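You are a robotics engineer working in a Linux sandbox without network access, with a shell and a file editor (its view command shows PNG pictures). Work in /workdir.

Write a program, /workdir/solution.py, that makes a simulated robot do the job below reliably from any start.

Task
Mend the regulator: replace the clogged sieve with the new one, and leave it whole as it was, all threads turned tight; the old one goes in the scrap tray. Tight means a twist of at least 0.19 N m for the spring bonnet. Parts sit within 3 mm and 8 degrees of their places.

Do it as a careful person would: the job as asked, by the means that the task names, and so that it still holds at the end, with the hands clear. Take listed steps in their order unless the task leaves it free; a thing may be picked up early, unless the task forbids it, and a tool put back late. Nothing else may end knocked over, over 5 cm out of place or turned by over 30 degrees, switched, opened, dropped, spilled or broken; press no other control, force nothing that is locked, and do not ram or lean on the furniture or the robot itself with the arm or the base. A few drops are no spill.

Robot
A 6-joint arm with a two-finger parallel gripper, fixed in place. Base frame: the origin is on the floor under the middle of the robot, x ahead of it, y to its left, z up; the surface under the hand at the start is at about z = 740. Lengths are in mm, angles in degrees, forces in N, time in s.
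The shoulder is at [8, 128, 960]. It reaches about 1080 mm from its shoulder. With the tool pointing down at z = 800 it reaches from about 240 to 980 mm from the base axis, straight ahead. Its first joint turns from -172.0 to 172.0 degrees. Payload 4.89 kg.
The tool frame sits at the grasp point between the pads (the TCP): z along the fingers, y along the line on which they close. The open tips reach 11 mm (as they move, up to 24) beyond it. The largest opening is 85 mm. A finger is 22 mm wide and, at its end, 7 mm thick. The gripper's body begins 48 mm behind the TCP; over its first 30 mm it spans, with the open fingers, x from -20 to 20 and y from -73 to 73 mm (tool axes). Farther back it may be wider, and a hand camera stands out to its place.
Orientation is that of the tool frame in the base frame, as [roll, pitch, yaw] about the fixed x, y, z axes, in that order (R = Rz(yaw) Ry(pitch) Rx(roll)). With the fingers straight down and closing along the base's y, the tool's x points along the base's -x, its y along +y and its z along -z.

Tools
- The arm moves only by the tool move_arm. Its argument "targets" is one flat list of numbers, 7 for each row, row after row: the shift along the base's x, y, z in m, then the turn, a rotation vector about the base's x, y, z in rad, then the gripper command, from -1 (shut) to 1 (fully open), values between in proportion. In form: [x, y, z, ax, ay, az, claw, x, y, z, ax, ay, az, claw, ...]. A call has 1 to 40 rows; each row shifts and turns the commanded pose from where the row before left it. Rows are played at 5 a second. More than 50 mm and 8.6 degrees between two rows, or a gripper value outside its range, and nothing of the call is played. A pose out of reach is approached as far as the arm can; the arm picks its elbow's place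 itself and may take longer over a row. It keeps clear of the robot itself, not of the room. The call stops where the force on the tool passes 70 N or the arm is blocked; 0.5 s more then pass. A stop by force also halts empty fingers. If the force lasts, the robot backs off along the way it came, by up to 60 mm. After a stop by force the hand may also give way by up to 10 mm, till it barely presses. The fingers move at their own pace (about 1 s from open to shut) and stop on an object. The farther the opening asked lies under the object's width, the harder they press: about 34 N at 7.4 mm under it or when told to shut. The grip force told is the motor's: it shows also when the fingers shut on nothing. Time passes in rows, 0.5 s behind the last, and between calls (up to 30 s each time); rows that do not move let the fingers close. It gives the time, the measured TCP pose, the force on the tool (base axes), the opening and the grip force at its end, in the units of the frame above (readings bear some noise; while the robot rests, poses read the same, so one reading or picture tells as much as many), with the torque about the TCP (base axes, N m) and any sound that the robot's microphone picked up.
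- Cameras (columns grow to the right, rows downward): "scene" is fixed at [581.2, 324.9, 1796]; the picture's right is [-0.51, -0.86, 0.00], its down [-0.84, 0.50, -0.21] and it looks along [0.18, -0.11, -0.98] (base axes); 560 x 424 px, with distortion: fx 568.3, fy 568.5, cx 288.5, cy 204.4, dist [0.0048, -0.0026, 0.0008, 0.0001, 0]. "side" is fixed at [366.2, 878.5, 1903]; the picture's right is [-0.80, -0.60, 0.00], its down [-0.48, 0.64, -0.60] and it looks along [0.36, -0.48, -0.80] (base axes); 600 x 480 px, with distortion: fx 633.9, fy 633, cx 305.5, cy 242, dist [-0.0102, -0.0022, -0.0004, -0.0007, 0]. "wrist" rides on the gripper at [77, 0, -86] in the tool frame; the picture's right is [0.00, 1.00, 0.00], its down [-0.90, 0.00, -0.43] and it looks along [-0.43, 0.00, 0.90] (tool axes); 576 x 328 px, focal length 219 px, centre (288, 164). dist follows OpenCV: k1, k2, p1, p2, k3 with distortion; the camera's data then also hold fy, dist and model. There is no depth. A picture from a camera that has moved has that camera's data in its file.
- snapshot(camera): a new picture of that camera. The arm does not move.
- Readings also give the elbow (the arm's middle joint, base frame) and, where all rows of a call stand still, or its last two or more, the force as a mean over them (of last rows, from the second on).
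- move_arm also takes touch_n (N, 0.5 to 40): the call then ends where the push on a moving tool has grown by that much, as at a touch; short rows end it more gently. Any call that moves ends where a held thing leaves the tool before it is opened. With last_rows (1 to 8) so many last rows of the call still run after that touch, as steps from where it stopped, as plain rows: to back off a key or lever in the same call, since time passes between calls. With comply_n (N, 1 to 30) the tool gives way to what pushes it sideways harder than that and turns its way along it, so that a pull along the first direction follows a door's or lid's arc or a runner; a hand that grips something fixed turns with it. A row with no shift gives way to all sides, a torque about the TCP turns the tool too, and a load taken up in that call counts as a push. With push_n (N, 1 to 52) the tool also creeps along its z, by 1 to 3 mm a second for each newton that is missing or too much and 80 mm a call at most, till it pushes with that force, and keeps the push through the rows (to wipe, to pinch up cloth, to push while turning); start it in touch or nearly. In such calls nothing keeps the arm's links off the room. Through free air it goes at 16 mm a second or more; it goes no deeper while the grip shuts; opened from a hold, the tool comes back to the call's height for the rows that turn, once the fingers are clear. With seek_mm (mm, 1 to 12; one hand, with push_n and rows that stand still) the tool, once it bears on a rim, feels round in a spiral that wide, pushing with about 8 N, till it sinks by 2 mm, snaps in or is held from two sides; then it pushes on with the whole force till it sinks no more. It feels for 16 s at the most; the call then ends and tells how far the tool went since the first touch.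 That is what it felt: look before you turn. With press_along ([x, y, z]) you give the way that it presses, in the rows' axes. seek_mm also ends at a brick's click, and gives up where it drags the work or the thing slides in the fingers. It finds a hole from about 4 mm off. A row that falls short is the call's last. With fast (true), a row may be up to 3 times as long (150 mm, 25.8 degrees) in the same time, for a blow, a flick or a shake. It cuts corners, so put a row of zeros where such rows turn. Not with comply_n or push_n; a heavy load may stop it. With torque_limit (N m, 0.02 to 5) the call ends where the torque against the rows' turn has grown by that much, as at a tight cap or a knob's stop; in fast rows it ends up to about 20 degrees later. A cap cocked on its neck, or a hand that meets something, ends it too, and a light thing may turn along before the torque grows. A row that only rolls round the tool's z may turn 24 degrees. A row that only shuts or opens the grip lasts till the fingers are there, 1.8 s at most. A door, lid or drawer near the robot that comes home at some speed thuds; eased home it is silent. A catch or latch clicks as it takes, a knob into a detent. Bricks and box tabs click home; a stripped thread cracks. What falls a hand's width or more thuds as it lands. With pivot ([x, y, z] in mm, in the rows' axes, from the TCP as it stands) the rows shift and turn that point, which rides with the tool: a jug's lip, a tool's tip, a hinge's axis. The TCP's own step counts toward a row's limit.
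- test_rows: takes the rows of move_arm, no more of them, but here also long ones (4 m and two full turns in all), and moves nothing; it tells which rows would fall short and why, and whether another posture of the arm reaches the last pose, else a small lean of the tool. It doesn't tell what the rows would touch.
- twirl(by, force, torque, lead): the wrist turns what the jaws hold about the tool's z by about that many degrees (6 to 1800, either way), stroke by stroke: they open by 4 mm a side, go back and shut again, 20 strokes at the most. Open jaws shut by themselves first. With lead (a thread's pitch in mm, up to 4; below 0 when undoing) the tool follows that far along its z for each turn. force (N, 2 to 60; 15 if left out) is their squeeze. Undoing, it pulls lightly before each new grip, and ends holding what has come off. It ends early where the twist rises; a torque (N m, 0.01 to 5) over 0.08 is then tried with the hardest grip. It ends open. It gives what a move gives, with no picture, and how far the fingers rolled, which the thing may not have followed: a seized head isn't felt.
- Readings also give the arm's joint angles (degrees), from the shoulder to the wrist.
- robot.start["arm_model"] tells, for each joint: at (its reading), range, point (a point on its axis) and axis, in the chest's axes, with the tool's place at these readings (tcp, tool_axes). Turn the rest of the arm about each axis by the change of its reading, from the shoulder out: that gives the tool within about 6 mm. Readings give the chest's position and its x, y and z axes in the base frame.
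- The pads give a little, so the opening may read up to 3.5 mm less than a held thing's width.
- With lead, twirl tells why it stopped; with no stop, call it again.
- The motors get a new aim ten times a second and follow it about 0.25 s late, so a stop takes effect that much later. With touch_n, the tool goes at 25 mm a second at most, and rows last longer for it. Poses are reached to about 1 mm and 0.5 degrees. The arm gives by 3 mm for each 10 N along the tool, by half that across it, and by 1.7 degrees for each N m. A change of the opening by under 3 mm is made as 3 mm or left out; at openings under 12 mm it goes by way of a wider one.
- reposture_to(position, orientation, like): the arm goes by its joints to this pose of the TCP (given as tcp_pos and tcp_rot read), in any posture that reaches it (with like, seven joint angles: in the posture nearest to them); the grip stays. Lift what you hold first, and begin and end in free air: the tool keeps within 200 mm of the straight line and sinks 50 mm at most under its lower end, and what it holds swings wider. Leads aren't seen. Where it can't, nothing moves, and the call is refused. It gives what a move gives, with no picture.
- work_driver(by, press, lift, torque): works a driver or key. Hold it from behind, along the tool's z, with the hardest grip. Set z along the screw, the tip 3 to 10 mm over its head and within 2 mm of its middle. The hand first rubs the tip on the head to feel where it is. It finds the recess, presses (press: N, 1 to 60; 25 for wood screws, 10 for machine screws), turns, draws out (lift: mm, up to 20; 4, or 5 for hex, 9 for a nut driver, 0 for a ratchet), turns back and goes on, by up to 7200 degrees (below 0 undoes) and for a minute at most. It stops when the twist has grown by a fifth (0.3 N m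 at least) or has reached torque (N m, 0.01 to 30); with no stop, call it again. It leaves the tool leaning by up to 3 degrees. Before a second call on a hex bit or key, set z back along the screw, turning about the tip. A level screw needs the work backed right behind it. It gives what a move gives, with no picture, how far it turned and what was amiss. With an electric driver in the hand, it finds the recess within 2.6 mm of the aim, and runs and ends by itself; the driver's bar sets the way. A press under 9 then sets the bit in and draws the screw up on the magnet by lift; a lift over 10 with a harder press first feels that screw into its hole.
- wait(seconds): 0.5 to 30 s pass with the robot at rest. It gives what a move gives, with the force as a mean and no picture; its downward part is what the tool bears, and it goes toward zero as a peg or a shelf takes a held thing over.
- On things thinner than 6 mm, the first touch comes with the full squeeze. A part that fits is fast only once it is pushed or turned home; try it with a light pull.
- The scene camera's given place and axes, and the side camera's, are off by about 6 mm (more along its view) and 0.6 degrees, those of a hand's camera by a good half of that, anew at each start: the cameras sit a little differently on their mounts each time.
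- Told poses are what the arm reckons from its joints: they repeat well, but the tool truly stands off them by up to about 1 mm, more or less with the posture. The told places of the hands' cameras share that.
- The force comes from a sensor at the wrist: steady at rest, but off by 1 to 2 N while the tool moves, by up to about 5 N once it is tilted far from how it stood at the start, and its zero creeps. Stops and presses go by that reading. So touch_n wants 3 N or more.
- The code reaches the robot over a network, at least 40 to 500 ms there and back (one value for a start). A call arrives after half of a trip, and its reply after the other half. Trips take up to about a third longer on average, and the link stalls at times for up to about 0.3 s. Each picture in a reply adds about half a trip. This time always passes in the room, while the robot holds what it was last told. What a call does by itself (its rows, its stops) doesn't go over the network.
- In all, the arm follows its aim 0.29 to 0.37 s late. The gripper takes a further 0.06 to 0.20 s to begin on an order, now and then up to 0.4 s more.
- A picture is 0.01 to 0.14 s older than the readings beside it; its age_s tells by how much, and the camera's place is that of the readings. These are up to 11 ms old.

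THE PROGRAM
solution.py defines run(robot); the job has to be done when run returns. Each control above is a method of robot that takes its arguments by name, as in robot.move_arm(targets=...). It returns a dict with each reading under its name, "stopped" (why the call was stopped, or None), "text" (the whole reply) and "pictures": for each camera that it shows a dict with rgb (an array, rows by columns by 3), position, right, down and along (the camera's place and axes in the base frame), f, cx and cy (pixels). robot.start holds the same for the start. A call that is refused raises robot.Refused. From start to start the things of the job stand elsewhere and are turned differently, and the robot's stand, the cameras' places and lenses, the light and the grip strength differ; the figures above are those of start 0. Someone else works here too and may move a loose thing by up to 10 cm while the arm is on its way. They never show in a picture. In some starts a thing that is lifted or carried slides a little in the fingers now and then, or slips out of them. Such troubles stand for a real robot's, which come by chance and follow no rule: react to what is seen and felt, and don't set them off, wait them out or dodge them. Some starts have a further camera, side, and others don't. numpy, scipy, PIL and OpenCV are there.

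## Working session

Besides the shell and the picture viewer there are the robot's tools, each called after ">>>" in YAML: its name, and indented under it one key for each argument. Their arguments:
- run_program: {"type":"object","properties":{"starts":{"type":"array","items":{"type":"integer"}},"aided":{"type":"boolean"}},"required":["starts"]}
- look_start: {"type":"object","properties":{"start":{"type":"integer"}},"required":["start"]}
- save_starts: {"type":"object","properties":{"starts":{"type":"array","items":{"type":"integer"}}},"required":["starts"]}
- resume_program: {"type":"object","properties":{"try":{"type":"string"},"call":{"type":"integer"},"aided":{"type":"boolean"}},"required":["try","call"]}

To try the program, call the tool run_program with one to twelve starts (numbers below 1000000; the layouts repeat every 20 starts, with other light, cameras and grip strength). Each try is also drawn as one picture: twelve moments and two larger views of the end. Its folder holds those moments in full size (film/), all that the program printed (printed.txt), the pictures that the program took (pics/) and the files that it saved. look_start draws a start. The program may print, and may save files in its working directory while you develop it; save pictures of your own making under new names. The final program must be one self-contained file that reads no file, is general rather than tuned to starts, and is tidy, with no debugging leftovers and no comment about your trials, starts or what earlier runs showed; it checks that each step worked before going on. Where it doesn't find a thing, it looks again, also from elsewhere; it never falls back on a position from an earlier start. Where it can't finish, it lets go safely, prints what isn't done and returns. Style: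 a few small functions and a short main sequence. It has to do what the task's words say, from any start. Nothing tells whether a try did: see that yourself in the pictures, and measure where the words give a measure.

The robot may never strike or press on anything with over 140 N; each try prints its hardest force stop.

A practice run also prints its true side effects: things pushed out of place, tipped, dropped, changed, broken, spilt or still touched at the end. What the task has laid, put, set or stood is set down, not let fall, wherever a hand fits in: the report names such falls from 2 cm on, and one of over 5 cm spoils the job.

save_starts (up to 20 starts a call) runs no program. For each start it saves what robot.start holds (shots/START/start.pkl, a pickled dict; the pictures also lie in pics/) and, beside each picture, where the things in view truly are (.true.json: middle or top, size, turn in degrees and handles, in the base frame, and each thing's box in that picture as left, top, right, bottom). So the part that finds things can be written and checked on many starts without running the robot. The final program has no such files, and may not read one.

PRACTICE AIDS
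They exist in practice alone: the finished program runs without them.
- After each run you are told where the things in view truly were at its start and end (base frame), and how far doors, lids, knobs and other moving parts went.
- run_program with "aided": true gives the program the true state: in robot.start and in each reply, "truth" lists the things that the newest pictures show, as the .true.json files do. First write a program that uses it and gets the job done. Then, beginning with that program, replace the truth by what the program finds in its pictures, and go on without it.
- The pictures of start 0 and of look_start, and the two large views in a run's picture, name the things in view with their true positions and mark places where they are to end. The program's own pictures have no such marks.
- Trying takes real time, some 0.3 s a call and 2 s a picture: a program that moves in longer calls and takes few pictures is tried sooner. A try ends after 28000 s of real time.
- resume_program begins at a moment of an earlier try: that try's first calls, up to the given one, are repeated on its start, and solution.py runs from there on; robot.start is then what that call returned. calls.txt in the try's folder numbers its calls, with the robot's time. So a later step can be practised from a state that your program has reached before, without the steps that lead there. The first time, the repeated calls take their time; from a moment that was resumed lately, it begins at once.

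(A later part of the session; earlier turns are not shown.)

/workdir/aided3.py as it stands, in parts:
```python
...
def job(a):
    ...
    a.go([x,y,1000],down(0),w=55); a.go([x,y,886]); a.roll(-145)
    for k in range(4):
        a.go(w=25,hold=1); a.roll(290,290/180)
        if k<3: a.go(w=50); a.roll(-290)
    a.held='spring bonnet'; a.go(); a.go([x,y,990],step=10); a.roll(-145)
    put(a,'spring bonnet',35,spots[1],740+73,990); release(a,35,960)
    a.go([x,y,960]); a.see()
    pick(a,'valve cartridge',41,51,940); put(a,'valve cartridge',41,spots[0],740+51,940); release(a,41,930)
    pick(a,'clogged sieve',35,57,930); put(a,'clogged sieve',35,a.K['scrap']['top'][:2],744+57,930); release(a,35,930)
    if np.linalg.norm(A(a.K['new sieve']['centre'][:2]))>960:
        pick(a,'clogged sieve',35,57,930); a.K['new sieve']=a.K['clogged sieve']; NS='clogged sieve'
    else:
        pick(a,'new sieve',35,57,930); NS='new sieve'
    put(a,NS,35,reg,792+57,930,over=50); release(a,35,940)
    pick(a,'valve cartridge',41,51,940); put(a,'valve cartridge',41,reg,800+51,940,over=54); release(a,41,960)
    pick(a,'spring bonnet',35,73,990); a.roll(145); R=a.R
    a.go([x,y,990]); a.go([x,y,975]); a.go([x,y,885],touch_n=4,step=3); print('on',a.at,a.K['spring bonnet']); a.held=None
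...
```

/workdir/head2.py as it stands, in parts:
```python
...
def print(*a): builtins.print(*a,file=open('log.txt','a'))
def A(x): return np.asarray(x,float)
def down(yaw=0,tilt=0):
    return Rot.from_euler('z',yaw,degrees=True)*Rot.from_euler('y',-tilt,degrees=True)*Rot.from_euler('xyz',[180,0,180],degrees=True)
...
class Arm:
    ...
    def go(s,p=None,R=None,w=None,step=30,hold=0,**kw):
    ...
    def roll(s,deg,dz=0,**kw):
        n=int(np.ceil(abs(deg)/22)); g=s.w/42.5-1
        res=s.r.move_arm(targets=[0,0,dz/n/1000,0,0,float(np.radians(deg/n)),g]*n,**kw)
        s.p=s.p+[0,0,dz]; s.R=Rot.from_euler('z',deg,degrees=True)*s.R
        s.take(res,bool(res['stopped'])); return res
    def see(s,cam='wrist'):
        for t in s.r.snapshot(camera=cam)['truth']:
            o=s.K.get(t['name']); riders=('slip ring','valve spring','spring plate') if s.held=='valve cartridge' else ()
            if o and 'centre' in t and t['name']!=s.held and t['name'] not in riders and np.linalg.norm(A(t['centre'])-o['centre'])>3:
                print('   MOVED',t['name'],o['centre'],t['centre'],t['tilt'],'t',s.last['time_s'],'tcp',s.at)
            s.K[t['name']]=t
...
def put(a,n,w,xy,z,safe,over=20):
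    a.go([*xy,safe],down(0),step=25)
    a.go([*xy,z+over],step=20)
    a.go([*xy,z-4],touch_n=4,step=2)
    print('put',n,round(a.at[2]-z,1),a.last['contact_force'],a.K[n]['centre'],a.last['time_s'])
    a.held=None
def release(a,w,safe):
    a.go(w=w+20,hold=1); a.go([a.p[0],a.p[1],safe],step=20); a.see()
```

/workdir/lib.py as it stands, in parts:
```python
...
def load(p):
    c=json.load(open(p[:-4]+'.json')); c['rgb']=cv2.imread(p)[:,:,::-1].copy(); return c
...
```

```bash
cd /workdir; cat runs/011_start2/log.txt | tr -d "[],'" | tr -s ' ' | sed 's/valve cartridge/C/; s/clogged sieve/S/; s/(stopped None) //' | cut -c1-260; ls runs/011_start2/pics | head -14 | tr '\n' ' '
```

```text
put spring bonnet 0.1 0.4 0.0 0.4 549.0 200.0 792.0 87.2
picked C 103.9
 MOVED C 680.0 390.0 884.0 681.0 391.0 830.0 0 t 114.3 tcp 681.1 390.4 851.1
 MOVED slip ring 680.0 390.0 903.0 681.0 391.0 849.0 0 t 114.3 tcp 681.1 390.4 851.1
 MOVED valve spring 680.0 390.0 922.0 681.0 391.0 868.0 0 t 114.3 tcp 681.1 390.4 851.1
 MOVED spring plate 680.0 390.0 943.0 681.0 391.0 888.0 0 t 114.3 tcp 681.1 390.4 851.1
C hard 1. 0. first 0.1 -1.1 -0.6 6.2 then 1.1 0.4 0.1 -1.1 -0.6 6.2 -0.1 0.6 -21.1 0 
C hard 0. -1. first 0.3 0.5 0.0 0.7 then 0.3 -0.6 0.3 0.5 0.0 0.7 0.7 -0.4 -21.3 1 
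 MOVED C 681.0 389.0 830.0 678.0 390.0 830.0 0 t 132.2 tcp 678.1 389.3 851.1
C hard -1.8 0. first 0.1 -1.2 -0.4 7.8 then -1.9 -0.7 0.1 -1.2 -0.4 7.8 -0.1 0.7 -21.1 0 
 MOVED C 678.0 390.0 830.0 681.0 392.0 830.0 0 t 141.5 tcp 680.2 391.6 851.2
 MOVED slip ring 678.0 390.0 849.0 681.0 392.0 849.0 0 t 141.5 tcp 680.2 391.6 851.2
 MOVED valve spring 678.0 390.0 868.0 681.0 392.0 868.0 0 t 141.5 tcp 680.2 391.6 851.2
 MOVED spring plate 678.0 390.0 889.0 681.0 392.0 888.0 0 t 141.5 tcp 680.2 391.6 851.2
C hard 0. 1.8 first 0.2 0.2 0.3 0.2 then 0.2 1.6 0.2 0.2 0.3 0.2 0.8 0.4 -21.2 0 
C hard 2.8 0. first 0.3 -0.2 0.4 -0.6 then 1.9 -0.2 0.3 -0.2 0.4 -0.6 0.1 0.2 -21.3 0 
C hard 0. -2.8 first 0.3 0.2 0.9 0.7 then 0.3 -2.1 0.3 0.2 0.9 0.7 0.7 0.1 -21.3 0 
C feel 1. 0. first 0.3 0.6 0.1 0.6 then 1.6 -0.8 0.3 0.6 0.1 0.6 0.4 -0.2 -21.3 0 
C feel 0. -1. first 0.2 0.6 0.1 -0.3 then 0. -0.6 0.2 0.6 0.1 -0.3 0. -0.4 -21.2 0 
C feel -1.8 0. first 0.3 0.3 0.5 -0.2 then -2.4 0. 0.3 0.3 0.5 -0.2 0.4 0. -21.3 0 
 MOVED C 678.0 390.0 830.0 681.0 392.0 830.0 0 t 194.7 tcp 680.1 392. 851.3
C feel 0. 1.8 first 0.3 0.7 0.4 0.2 then 0.1 2. 0.3 0.7 0.4 0.2 0.9 0. -21.3 0 
 MOVED C 681.0 392.0 830.0 683.0 390.0 865.0 0 t 201.6 tcp 682.8 389.6 886.8
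 MOVED slip ring 680.0 392.0 849.0 683.0 390.0 884.0 0 t 201.6 tcp 682.8 389.6 886.8
 MOVED valve spring 680.0 392.0 868.0 683.0 390.0 903.0 0 t 201.6 tcp 682.8 389.6 886.8
 MOVED spring plate 680.0 392.0 889.0 683.0 390.0 924.0 0 t 201.6 tcp 682.8 389.6 886.8
C feel 2.8 0. first 37.1 0.4 0.1 -0.9 then 2.8 -0.4 35.8 -0.6 0.5 -0.2 0.2 0.4 -21.8 0 (-0.59 0.18 -0.12 -0.05 0.04 0.02)
 MOVED C 683.0 390.0 865.0 680.0 387.0 865.0 0 t 207.2 tcp 679.7 387.4 885.8
 MOVED slip ring 683.0 390.0 884.0 680.0 387.0 884.0 0 t 207.2 tcp 679.7 387.4 885.8
 MOVED valve spring 683.0 390.0 903.0 680.0 387.0 903.0 0 t 207.2 tcp 679.7 387.4 885.8
 MOVED spring plate 683.0 390.0 924.0 680.0 388.0 923.0 0 t 207.2 tcp 679.7 387.4 885.8
C feel 0. -2.8 first 37.0 0.3 0.3 0.2 then -0.3 -2.6 34.8 0.3 0.4 -1.5 0.3 -0.4 -20.8 0 (0.31 0.51 -1.42 -0.02 0.02 0.02)
 MOVED C 680.0 387.0 865.0 682.0 391.0 830.0 0 t 215.0 tcp 681.9 390.5 851.2
 MOVED slip ring 680.0 387.0 884.0 682.0 391.0 849.0 0 t 215.0 tcp 681.9 390.5 851.2
 MOVED valve spring 680.0 387.0 903.0 682.0 390.0 868.0 0 t 215.0 tcp 681.9 390.5 851.2
 MOVED spring plate 680.0 388.0 923.0 682.0 390.0 889.0 0 t 215.0 tcp 681.9 390.5 851.2
C seek 1. 0. first 0.2 0.5 0.2 0.1 then 1.9 0.5 0.2 0.5 0.2 0.1 0.1 0.5 -21.2 0 
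C seek 0. -1. first 0.3 0.2 0.1 0.4 then -0.1 -1. 0.3 0.2 0.1 0.4 0.1 0. -21.3 0 
C seek -1.8 0. first 0.2 0.5 0.0 0.4 then -2.1 0.3 0.2 0.5 0.0 0.4 0.1 -0.3 -21.2 0 
C seek 0. 1.8 first 0.2 0.4 0.1 0.3 then -0.5 1.2 0.2 0.4 0.1 0.3 0.5 -0.2 -21.2 0 
 MOVED spring plate 680.0 391.0 889.0 683.0 389.0 889.0 1 t 253.1 tcp 682.1 389.1 851.3
C seek 2.8 0. first 37.0 -0.1 0.2 0.1 then 2.1 -0.9 0.3 0.4 0.0 0.3 -0.1 -0.1 -21.3 1 (stopped stopped in row 2: it sank and bears again or is held from two sides; the commanded pose is now the measured one) (time_s 253.1) (mean force -0.27 0.08 1.4) ("joints 
 MOVED spring plate 683.0 389.0 889.0 680.0 388.0 889.0 0 t 261.9 tcp 679.9 387.7 851.1
C seek 0. -2.8 first 0.1 0.1 0.1 0.2 then -0.1 -2.3 0.1 0.1 0.1 0.2 0.1 0.3 -21.1 0 
put C 0.4 0.4 0.1 0.1 680.0 388.0 830.0 272.9
 MOVED C 680.0 388.0 830.0 550.0 330.0 770.0 0 t 276.8 tcp 549.9 330. 930.2
 MOVED slip ring 680.0 388.0 849.0 550.0 330.0 789.0 0 t 276.8 tcp 549.9 330. 930.2
 MOVED valve spring 680.0 388.0 868.0 550.0 330.0 808.0 0 t 276.8 tcp 549.9 330. 930.2
 MOVED spring plate 680.0 388.0 889.0 550.0 330.0 828.0 0 t 276.8 tcp 549.9 330. 930.2
picked S 286.6
 MOVED S 680.0 389.0 871.0 681.0 390.0 814.0 0 t 296.7 tcp 681.2 390. 848.6
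S hard 1. 0. first -0.4 -2.1 -1.3 9.5 then 1.2 0. -0.4 -2.1 -1.3 9.5 -0.2 0. -34.6 0 
S hard 0. -1. first -0.2 0.3 0.3 -0.1 then 0.6 -1.2 -0.2 0.3 0.3 -0.1 -0.6 0.2 -33.8 0 
S hard -1.8 0. first 0.2 3.2 -0.7 0.9 then -0.5 0. 0.2 3.2 -0.7 0.9 -0.5 0. -34.2 3 
S hard 0. 1.8 first 0.1 2.7 -3.2 7.6 then -0.4 0.9 0.1 2.7 -3.2 7.6 0.4 0.1 -34.1 3 
 MOVED S 680.0 391.0 815.0 683.0 389.0 847.0 5 t 327.6 tcp 682.7 389.4 880.6
S hard 2.8 0. first 31.6 0.3 0.0 0.3 then 2.7 -0.6 31.6 0.3 0.0 0.3 0.3 -0.4 -33.6 5 
S hard 0. -2.8 first 31.9 -0.2 0.5 0.4 then 0. -2.5 31.9 -0.2 0.5 0.4 1. -0.5 -33.9 5 
 MOVED S 681.0 387.0 847.0 681.0 390.0 845.0 4 t 338.4 tcp 680.4 389.7 879.3
S feel 1. 0. first 30.1 -0.5 0.4 0.3 then 0.4 -0.3 30.3 -3.1 0.8 4.8 0.6 0.3 -34.3 4 (-2.87 0.82 4.24 -0.02 0.14 -0.02)
S feel 0. -1. first 30.5 -0.2 0.9 0.5 then 0.1 -0.6 30.6 -2.5 1.0 4.5 0.9 -0.4 -33.6 4 (-2.64 0.99 4.42 0.02 0.17 -0.01)
S feel -1.8 0. first 29.4 0.1 -0.1 0.0 then -1. 0.2 29. -1.6 -0.5 3.2 1. -0.2 -34. 5 (-1.38 -0.33 3.18 0.06 0.06 0.02)
S feel 0. 1.8 first 29.3 0.0 -0.2 0.0 then -0.7 0.8 29.5 -2.3 -2.3 4.3 0.7 0.2 -33.5 5 (-2.09 -2.4 4.51 -0.16 0.05 0.01)
 MOVED S 680.0 391.0 845.0 684.0 390.0 847.0 5 t 363.6 tcp 683.5 390.6 881.1
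S feel 2.8 0. first 32.1 0.2 0.0 0.4 then 3.5 0.6 32.1 -1.1 -0.6 4.0 0.5 -0.6 -34.1 5 (-0.85 -0.78 3.98 0.06 -0.04 0.02)
 MOVED S 684.0 390.0 847.0 680.0 388.0 846.0 5 t 369.6 tcp 679.5 387.9 880.2
S feel 0. -2.8 first 31.4 -1.1 0.9 0.7 then -0.5 -2.1 31.2 -1.8 2.8 4.2 0.5 0.1 -34.2 5 (-1.27 1.36 3.41 0.14 0.06 0.0)
 MOVED S 680.0 388.0 846.0 680.0 390.0 815.0 3 t 383.9 tcp 679.8 390.3 849.1
S seek 1. 0. first 31.3 -0.2 -0.2 0.4 then -0.2 0.3 0.1 1.4 -0.1 0.7 0.2 -0.3 -34.1 3 (stopped stopped in row 2: it sank and bears again or is held from two sides; the commanded pose is now the measured one) (time_s 383.9) (mean force -0.83 -0.62 3.79) ("joint
S seek 0. -1. first 29.9 0.0 0.2 -0.1 then -0.6 -0.2 -0.4 0.7 -0.1 1.0 0.6 0.2 -33.6 3 (stopped stopped in row 2: it sank and bears again or is held from two sides; the commanded pose is now the measured one) (time_s 395.4) (mean force -0.35 0.5 2.75) ("joints
S seek -1.8 0. first 0.0 1.0 0.0 0.3 then -0.8 0.3 0. 1.0 0.0 0.3 0.8 -0.3 -33. 4 
S seek 0. 1.8 first 29.9 0.0 -0.6 0.2 then -0.7 0.3 -0.4 0.9 -0.1 1.1 -0.3 -0.3 -33.6 2 (stopped stopped in row 2: it sank and bears again or is held from two sides; the commanded pose is now the measured one) (time_s 414.9) (mean force 0.19 -1.49 2.88) ("join
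S seek 2.8 0. first 31.6 -0.3 -0.2 0.2 then 0. -0.5 -0.9 0.5 -0.2 1.2 -1. 0.5 -33.1 1 (stopped stopped in row 2: it sank and bears again or is held from two sides; the commanded pose is now the measured one) (time_s 431.7) (mean force -1.35 0.3 4.35) ("joints 
S seek 0. -2.8 first 30.4 0.2 0.2 -0.2 then -0.2 -0.4 -0.8 -0.2 -0.4 1.2 0.2 -0.6 -33.2 2 (stopped stopped in row 2: it sank and bears again or is held from two sides; the commanded pose is now the measured one) (time_s 443.0) (mean force -0.32 0.87 2.64) ("jo
000_scene.json 000_scene.png 000_side.json 000_side.png 000_wrist.json 000_wrist.png 002_wrist.json 002_wrist.png 005_wrist.json 005_wrist.png 007_wrist.json 007_wrist.png 010_wrist.json 010_wrist.png 
```

```bash
cd /workdir; cat head2.py > solution.py; cat >> solution.py <<'E'
import pickle
D=[]
def rec(a,tag,cam='wrist'):
    s=a.r.snapshot(camera=cam)
    for t in s['truth']: a.K[t['name']]=t
    D.append(dict(tag=tag,cam=cam,pic=s['pictures'][cam],truth=s['truth'],known=dict(a.K),tcp=a.last['tcp_pos'],rot=a.last['tcp_rot'],w=a.last['gripper_width']))
def take(a,n,w,gz,safe):
    for i in range(3):
        x,y,_=a.K[n]['centre']
        a.go([a.p[0],a.p[1],max(safe,a.p[2])]); a.go([x+30,y,safe],down(0),w=85); rec(a,'above '+n)
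        x,y,_=a.K[n]['centre']; z=a.K[n]['foot_top_z'][0]+gz
        a.go([x,y,safe],w=w+24); a.go([x,y,z],step=20); rec(a,'grasp '+n)
        if np.linalg.norm(A(a.K[n]['centre'][:2])-[x,y])>3: continue
        a.go(w=w-9,hold=2); rec(a,'held '+n)
        a.go([x,y,safe],step=15)
        if a.last['grip_force']>3: rec(a,'lifted '+n); return True
        print('SLIPPED',n,z,a.at); a.go(w=w+24); a.r.wait(seconds=2); a.see()
        if a.K[n]['tilt']>5: return False
def drop(a,rng,xy,z):
    a.go([*xy,a.p[2]]); a.go([*xy,z],down(rng.uniform(-60,60),rng.uniform(-25,25))); a.go(w=85,hold=2); a.go([*xy,1000],down(0)); a.r.wait(seconds=3)
def job(a):
    rng=np.random.default_rng(int(abs(a.at[0]*10)+a.r.start['pictures']['scene']['position'][0]*10))
    x,y,_=a.K['spring bonnet']['centre']; reg=A([x,y]); s=A(a.K['new sieve']['centre'][:2])
    rec(a,'start','scene')
    for dx,dy,z,yaw in ((0,0,1040,0),(0,0,940,0),(0,0,940,100),(0,0,940,10),(0,0,940,-80),(0,0,1040,-80),(77,0,960,0),(60,70,960,0),(60,-70,960,0)):
        a.go([x+dx,y+dy,z],down(yaw),hold=1); rec(a,'cal')
    a.go([x,y,1000],down(0),w=59); a.go([x,y,886]); rec(a,'grasp spring bonnet'); a.roll(-125)
    for k in range(4):
        a.go(w=25,hold=1); a.roll(290,290/180)
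        if k<3: a.go(w=50); a.roll(-290)
    a.go([x,y,990],step=10); a.roll(-165); rec(a,'lifted spring bonnet')
    if a.last['grip_force']<3: print('BONNET SLIPPED'); return
    put(a,'spring bonnet',35,reg+[-200,-260],740+73,990); release(a,35,960)
    a.go([x,y,960]); a.see()
    if take(a,'valve cartridge',41,51,940):
        a.go([x-140,y-80,940]); a.go([x-140,y-80,785],touch_n=4,step=5); release(a,41,930)
        if take(a,'valve cartridge',41,51,900): drop(a,rng,reg+[-150,-80],rng.uniform(850,920))
    a.go([x,y,960]); a.see()
    if take(a,'clogged sieve',35,57,930):
        a.go([x+30,y,930]); rec(a,'empty body'); drop(a,rng,reg+[-20,-165],rng.uniform(850,900))
    if np.linalg.norm(s)<950 and take(a,'new sieve',35,48,900): drop(a,rng,reg+[-140,200],rng.uniform(840,880))
    if take(a,'spring bonnet',35,73,930): drop(a,rng,reg+[-200,-260],rng.uniform(850,890))
    for dx,dy in ((0,-250),(0,0),(0,250),(-160,250),(-160,0),(-160,-250)):
        a.go([x+dx,y+dy,980],down(0)); rec(a,'survey')
    rec(a,'end','scene')
    for n in ('spring bonnet','valve cartridge','slip ring','valve spring','spring plate','clogged sieve','new sieve'):
        c=A(a.K[n]['centre']); print(n,a.K[n])
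        if c[2]>700 and 300<np.linalg.norm(c[:2]+[40,0])<970 and c[0]<x+90:
            a.go([c[0]+40,c[1],930],down(0)); rec(a,'near '+n)
def run(robot):
    a=Arm(robot)
    try: job(a)
    finally: pickle.dump(D,open('data.pkl','wb'))
E
cp solution.py collect.py
```

```text
(no output)
```

>>> run_program:
  starts: [20,21,22,23,25,26,28,31,34,37]
  aided: true

```text
start 20: the program ran to its end; ended at 211 s after 149 calls; force stops 0; side effects: none; picture: runs/012_start20/film.png
truly, at the start (base frame, mm): new sieve middle [849.0, 489.0, 762.0], turned -90.0 degrees; spring bonnet middle [780.0, 290.0, 865.0], turned -90.0 degrees; scrap top [750.0, 10.0, 744.0], turned -90.0 degrees; scrap tray middle [750.0, 10.0, 755.0], turned -90.0 degrees
truly, at the end (base frame, mm): new sieve middle [849.0, 489.0, 762.0], turned -90.0 degrees; valve cartridge middle [633.0, 211.0, 770.0], turned -110.0 degrees; slip ring middle [634.0, 211.0, 789.0], turned -109.0 degrees; valve spring middle [633.0, 211.0, 808.0], turned -110.0 degrees; spring plate middle [632.0, 211.0, 828.0], turned -112.0 degrees; spring bonnet middle [717.0, 29.0, 784.0], turned -1.0 degrees; clogged sieve middle [634.0, 151.0, 758.0], turned -101.0 degrees; scrap top [753.0, 10.0, 744.0], turned -91.0 degrees; scrap tray middle [753.0, 10.0, 755.0], turned -91.0 degrees

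start 21: the program ran to its end; ended at 218 s after 140 calls; force stops 0; side effects: none; picture: runs/012_start21/film.png
truly, at the start (base frame, mm): new sieve middle [737.0, 724.0, 762.0], turned -175.0 degrees; spring bonnet middle [730.0, 440.0, 865.0], turned -90.0 degrees; scrap top [700.0, 160.0, 744.0], turned -90.0 degrees; scrap tray middle [700.0, 160.0, 755.0], turned -90.0 degrees
truly, at the end (base frame, mm): new sieve middle [737.0, 724.0, 762.0], turned -175.0 degrees; valve cartridge middle [541.0, 371.0, 759.0], turned -98.0 degrees; slip ring middle [630.0, 354.0, 754.0], turned -89.0 degrees; valve spring middle [623.0, 354.0, 758.0], turned -88.0 degrees; spring plate middle [787.0, 295.0, 749.0], turned -23.0 degrees; spring bonnet middle [544.0, -32.0, 767.0], turned -176.0 degrees; clogged sieve middle [621.0, 291.0, 758.0], turned -101.0 degrees; scrap top [700.0, 160.0, 744.0], turned -90.0 degrees; scrap tray middle [700.0, 160.0, 755.0], turned -90.0 degrees; regulator leaflet middle [1019.0, 542.0, 873.0], turned -80.0 degrees

start 22: the program ran to its end; ended at 245 s after 154 calls; force stops 0; side effects: pr old was dropped, not set down; picture: runs/012_start22/film.png
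truly, at the start (base frame, mm): new sieve middle [634.0, 567.0, 762.0], turned -115.0 degrees; spring bonnet middle [680.0, 390.0, 865.0], turned -90.0 degrees; scrap top [650.0, 110.0, 744.0], turned -90.0 degrees
truly, at the end (base frame, mm): new sieve middle [425.0, 683.0, 758.0], turned -130.0 degrees; valve cartridge middle [524.0, 289.0, 759.0], turned -55.0 degrees; slip ring middle [487.0, 273.0, 754.0], turned -54.0 degrees; valve spring middle [476.0, 265.0, 749.0], turned -54.0 degrees; spring plate middle [462.0, 233.0, 749.0], turned 92.0 degrees; spring bonnet middle [489.0, 129.0, 792.0], turned 140.0 degrees; clogged sieve middle [488.0, 206.0, 758.0], turned -84.0 degrees; scrap top [650.0, 110.0, 744.0], turned -90.0 degrees

start 23: the program ran to its end; ended at 241 s after 166 calls; force stops 0; side effects: none; picture: runs/012_start23/film.png
truly, at the start (base frame, mm): new sieve middle [539.0, 440.0, 762.0], turned -80.0 degrees; spring bonnet middle [680.0, 290.0, 865.0], turned -90.0 degrees; scrap top [650.0, 10.0, 744.0], turned -90.0 degrees
truly, at the end (base frame, mm): new sieve middle [481.0, 556.0, 758.0], turned -139.0 degrees; valve cartridge middle [522.0, 206.0, 770.0], turned -53.0 degrees; spring bonnet middle [384.0, -65.0, 767.0], turned 44.0 degrees; clogged sieve middle [757.0, 144.0, 758.0], turned -79.0 degrees; scrap top [650.0, 10.0, 744.0], turned -90.0 degrees; regulator leaflet middle [919.0, 371.0, 873.0], turned -102.0 degrees

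start 25: the program ran to its end; ended at 266 s after 152 calls; force stops 0; side effects: none; picture: runs/012_start25/film.png
truly, at the start (base frame, mm): new sieve middle [712.0, 624.0, 762.0], turned 141.0 degrees; spring bonnet middle [730.0, 390.0, 865.0], turned -90.0 degrees; scrap top [700.0, 110.0, 744.0], turned -90.0 degrees
truly, at the end (base frame, mm): new sieve middle [721.0, 700.0, 758.0], turned 131.0 degrees; valve cartridge middle [586.0, 315.0, 770.0], turned -56.0 degrees; slip ring middle [586.0, 314.0, 789.0], turned -56.0 degrees; valve spring middle [587.0, 315.0, 808.0], turned -56.0 degrees; spring bonnet middle [505.0, 128.0, 792.0], turned 179.0 degrees; clogged sieve middle [677.0, 240.0, 758.0], turned 46.0 degrees; scrap top [700.0, 110.0, 744.0], turned -90.0 degrees; scrap tray middle [700.0, 110.0, 755.0], turned -90.0 degrees; regulator leaflet middle [971.0, 370.0, 873.0], turned -73.0 degrees

start 26: the program ran to its end; ended at 248 s after 154 calls; force stops 0; side effects: none; picture: runs/012_start26/film.png
truly, at the start (base frame, mm): new sieve middle [483.0, 246.0, 762.0], turned -130.0 degrees; spring bonnet middle [680.0, 290.0, 865.0], turned -90.0 degrees; scrap top [650.0, 10.0, 744.0], turned -90.0 degrees; scrap tray middle [650.0, 10.0, 755.0], turned -90.0 degrees
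truly, at the end (base frame, mm): new sieve middle [607.0, 496.0, 758.0], turned -60.0 degrees; valve cartridge middle [534.0, 245.0, 759.0], turned 29.0 degrees; spring bonnet middle [493.0, 12.0, 792.0], turned 105.0 degrees; scrap top [650.0, 9.0, 744.0], turned -90.0 degrees; regulator leaflet middle [909.0, 362.0, 873.0], turned -82.0 degrees

start 28: the program ran to its end; ended at 230 s after 154 calls; force stops 0; side effects: pr old was dropped, not set down; picture: runs/012_start28/film.png
truly, at the start (base frame, mm): new sieve middle [573.0, 696.0, 762.0], turned 85.0 degrees; spring bonnet middle [780.0, 340.0, 865.0], turned -90.0 degrees; scrap top [750.0, 60.0, 744.0], turned -90.0 degrees
truly, at the end (base frame, mm): new sieve middle [692.0, 515.0, 758.0], turned 65.0 degrees; valve cartridge middle [619.0, 261.0, 770.0], turned -90.0 degrees; slip ring middle [620.0, 261.0, 789.0], turned -90.0 degrees; valve spring middle [618.0, 260.0, 808.0], turned -90.0 degrees; spring plate middle [618.0, 260.0, 828.0], turned -90.0 degrees; spring bonnet middle [569.0, 63.0, 792.0], turned -125.0 degrees; clogged sieve middle [574.0, 221.0, 758.0], turned 126.0 degrees; scrap top [750.0, 60.0, 744.0], turned -90.0 degrees; regulator leaflet middle [1023.0, 337.0, 873.0], turned -77.0 degrees

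start 31: the program ran to its end; ended at 303 s after 166 calls; force stops 0; side effects: pr old was dropped, not set down; picture: runs/012_start31/film.png
truly, at the start (base frame, mm): new sieve middle [516.0, 395.0, 762.0], turned 5.0 degrees; spring bonnet middle [680.0, 390.0, 865.0], turned -90.0 degrees; scrap top [650.0, 110.0, 744.0], turned -90.0 degrees
truly, at the end (base frame, mm): new sieve middle [595.0, 554.0, 758.0], turned -120.0 degrees; valve cartridge middle [534.0, 310.0, 770.0], turned -93.0 degrees; slip ring middle [534.0, 310.0, 789.0], turned -94.0 degrees; valve spring middle [533.0, 310.0, 808.0], turned -93.0 degrees; spring plate middle [533.0, 310.0, 828.0], turned -93.0 degrees; spring bonnet middle [345.0, 73.0, 767.0], turned 37.0 degrees; clogged sieve middle [582.0, 275.0, 758.0], turned -122.0 degrees; scrap top [650.0, 110.0, 744.0], turned -90.0 degrees; regulator leaflet middle [987.0, 497.0, 873.0], turned -96.0 degrees

start 34: the program ran to its end; ended at 242 s after 157 calls; force stops 0; side effects: pr plate on the floor; picture: runs/012_start34/film.png
truly, at the start (base frame, mm): new sieve middle [698.0, 546.0, 762.0], turned -50.0 degrees; spring bonnet middle [680.0, 390.0, 865.0], turned -90.0 degrees; scrap top [650.0, 110.0, 744.0], turned -90.0 degrees; scrap tray middle [650.0, 110.0, 755.0], turned -90.0 degrees
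truly, at the end (base frame, mm): new sieve middle [534.0, 593.0, 762.0], turned -39.0 degrees; valve cartridge middle [544.0, 306.0, 759.0], turned -124.0 degrees; slip ring middle [515.0, 332.0, 757.0], turned -162.0 degrees; valve spring middle [510.0, 338.0, 755.0], turned -156.0 degrees; spring bonnet middle [457.0, 306.0, 767.0], turned -151.0 degrees; clogged sieve middle [585.0, 235.0, 758.0], turned -98.0 degrees; scrap top [650.0, 110.0, 744.0], turned -90.0 degrees; regulator leaflet middle [928.0, 373.0, 873.0], turned -92.0 degrees

start 37: the program ran to its end; ended at 231 s after 154 calls; force stops 0; side effects: none; picture: runs/012_start37/film.png
truly, at the start (base frame, mm): new sieve middle [766.0, 533.0, 762.0], turned -83.0 degrees; spring bonnet middle [730.0, 340.0, 865.0], turned -90.0 degrees; scrap top [700.0, 60.0, 744.0], turned -90.0 degrees
truly, at the end (base frame, mm): new sieve middle [629.0, 579.0, 762.0], turned -54.0 degrees; valve cartridge middle [577.0, 259.0, 770.0], turned -96.0 degrees; spring bonnet middle [543.0, 73.0, 792.0], turned 128.0 degrees; clogged sieve middle [601.0, 313.0, 758.0], turned -141.0 degrees; scrap top [700.0, 60.0, 744.0], turned -90.0 degrees; regulator leaflet middle [979.0, 439.0, 873.0], turned -101.0 degrees
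```

```bash
cd /workdir; for d in runs/012_*; do echo == $d; grep "STOP\|SLIP\|LOST" $d/log.txt | cut -c1-200; done; python3 - <<'E'
import pickle,glob,cv2,numpy as np
rows=[]
for f in sorted(glob.glob('runs/012_*/data.pkl')):
    D=pickle.load(open(f,'rb'))
    k=D[-1]['known']; print(f[5:16],[(n.split()[-1][:4],t['tilt'],int(t['centre'][2])-740) for n,t in k.items() if 'centre' in t and n.split()[-1] in 'bonnet cartridge ring spring plate sieve'])
    ims=[d['pic']['rgb'][::-1,::-1,::-1] for d in D if d['tag']=='survey']
    if ims: rows.append(ims[4])
while len(rows)%3: rows.append(rows[0]*0)
cv2.imwrite('v/a.png',np.vstack([np.hstack(rows[i:i+3]) for i in range(0,len(rows),3)]))
E
```

```text
== runs/012_start20
   STOP stopped in row 7: the held thing left the tool; the commande [639.5, 211.3, 873.2] 119.3 30.0 0.2 []
SLIPPED valve cartridge 791.0 [639.5 211.3 873.2]
== runs/012_start21
   STOP stopped in row 3: the held thing left the tool; the commande [537.6, 44.8, 866.7] 172.9 56.9 0.0 []
   STOP stopped in row 3: the held thing left the tool; the commande [540.0, 17.3, 862.1] 179.5 56.9 0.0 []
== runs/012_start22
== runs/012_start23
   STOP stopped in row 7: the held thing left the tool; the commande [478.4, 28.6, 905.0] 186.6 24.1 0.1 []
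SLIPPED spring bonnet 813.0 [478.4  28.6 905. ]
== runs/012_start25
== runs/012_start26
== runs/012_start28
== runs/012_start31
   STOP stopped in row 6: the held thing left the tool; the commande [478.1, 128.5, 890.8] 233.5 26.2 0.0 []
SLIPPED spring bonnet 813.0 [478.1 128.5 890.8]
== runs/012_start34
   STOP stopped in row 3: the held thing left the tool; the commande [469.9, 263.9, 861.9] 199.7 58.8 0.4 []
   STOP stopped in row 3: the held thing left the tool; the commande [469.5, 281.1, 861.4] 206.4 58.5 0.2 []
   STOP stopped in row 4: the held thing left the tool; the commande [530.5, 250.6, 843.3] 213.2 56.8 0.0 []
== runs/012_start37
012_start20 [('siev', 0, 22), ('bonn', 123, 44), ('cart', 0, 30), ('ring', 0, 49), ('spri', 0, 68), ('plat', 0, 88), ('siev', 90, 18)]
012_start21 [('siev', 0, 22), ('bonn', 104, 27), ('cart', 79, 19), ('ring', 147, 14), ('spri', 118, 18), ('siev', 90, 18), ('plat', 51, 9)]
012_start22 [('siev', 90, 18), ('bonn', 0, 52), ('cart', 79, 19), ('ring', 146, 14), ('spri', 90, 9), ('plat', 52, 9), ('siev', 90, 18)]
012_start23 [('siev', 90, 18), ('bonn', 104, 27), ('cart', 0, 30), ('ring', 0, 49), ('spri', 0, 68), ('plat', 0, 88), ('siev', 90, 18)]
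012_start25 [('siev', 90, 18), ('bonn', 0, 52), ('cart', 0, 30), ('ring', 0, 49), ('spri', 0, 68), ('plat', 0, 88), ('siev', 90, 18)]
012_start26 [('siev', 90, 18), ('bonn', 0, 52), ('cart', 79, 19), ('ring', 135, 17), ('spri', 107, 15), ('plat', 51, 9), ('siev', 90, 18)]
012_start28 [('siev', 90, 18), ('bonn', 0, 52), ('cart', 0, 30), ('ring', 0, 49), ('siev', 90, 18), ('spri', 0, 68), ('plat', 0, 88)]
012_start31 [('siev', 90, 18), ('bonn', 104, 27), ('cart', 0, 30), ('ring', 0, 49), ('siev', 90, 18), ('spri', 0, 68), ('plat', 0, 88)]
012_start34 [('siev', 0, 22), ('bonn', 104, 27), ('cart', 79, 19), ('ring', 136, 17), ('spri', 107, 15), ('plat', 0, 197), ('siev', 90, 18)]
012_start37 [('siev', 0, 22), ('bonn', 0, 52), ('cart', 0, 30), ('ring', 0, 49), ('siev', 90, 18), ('spri', 0, 68), ('plat', 0, 88)]
```

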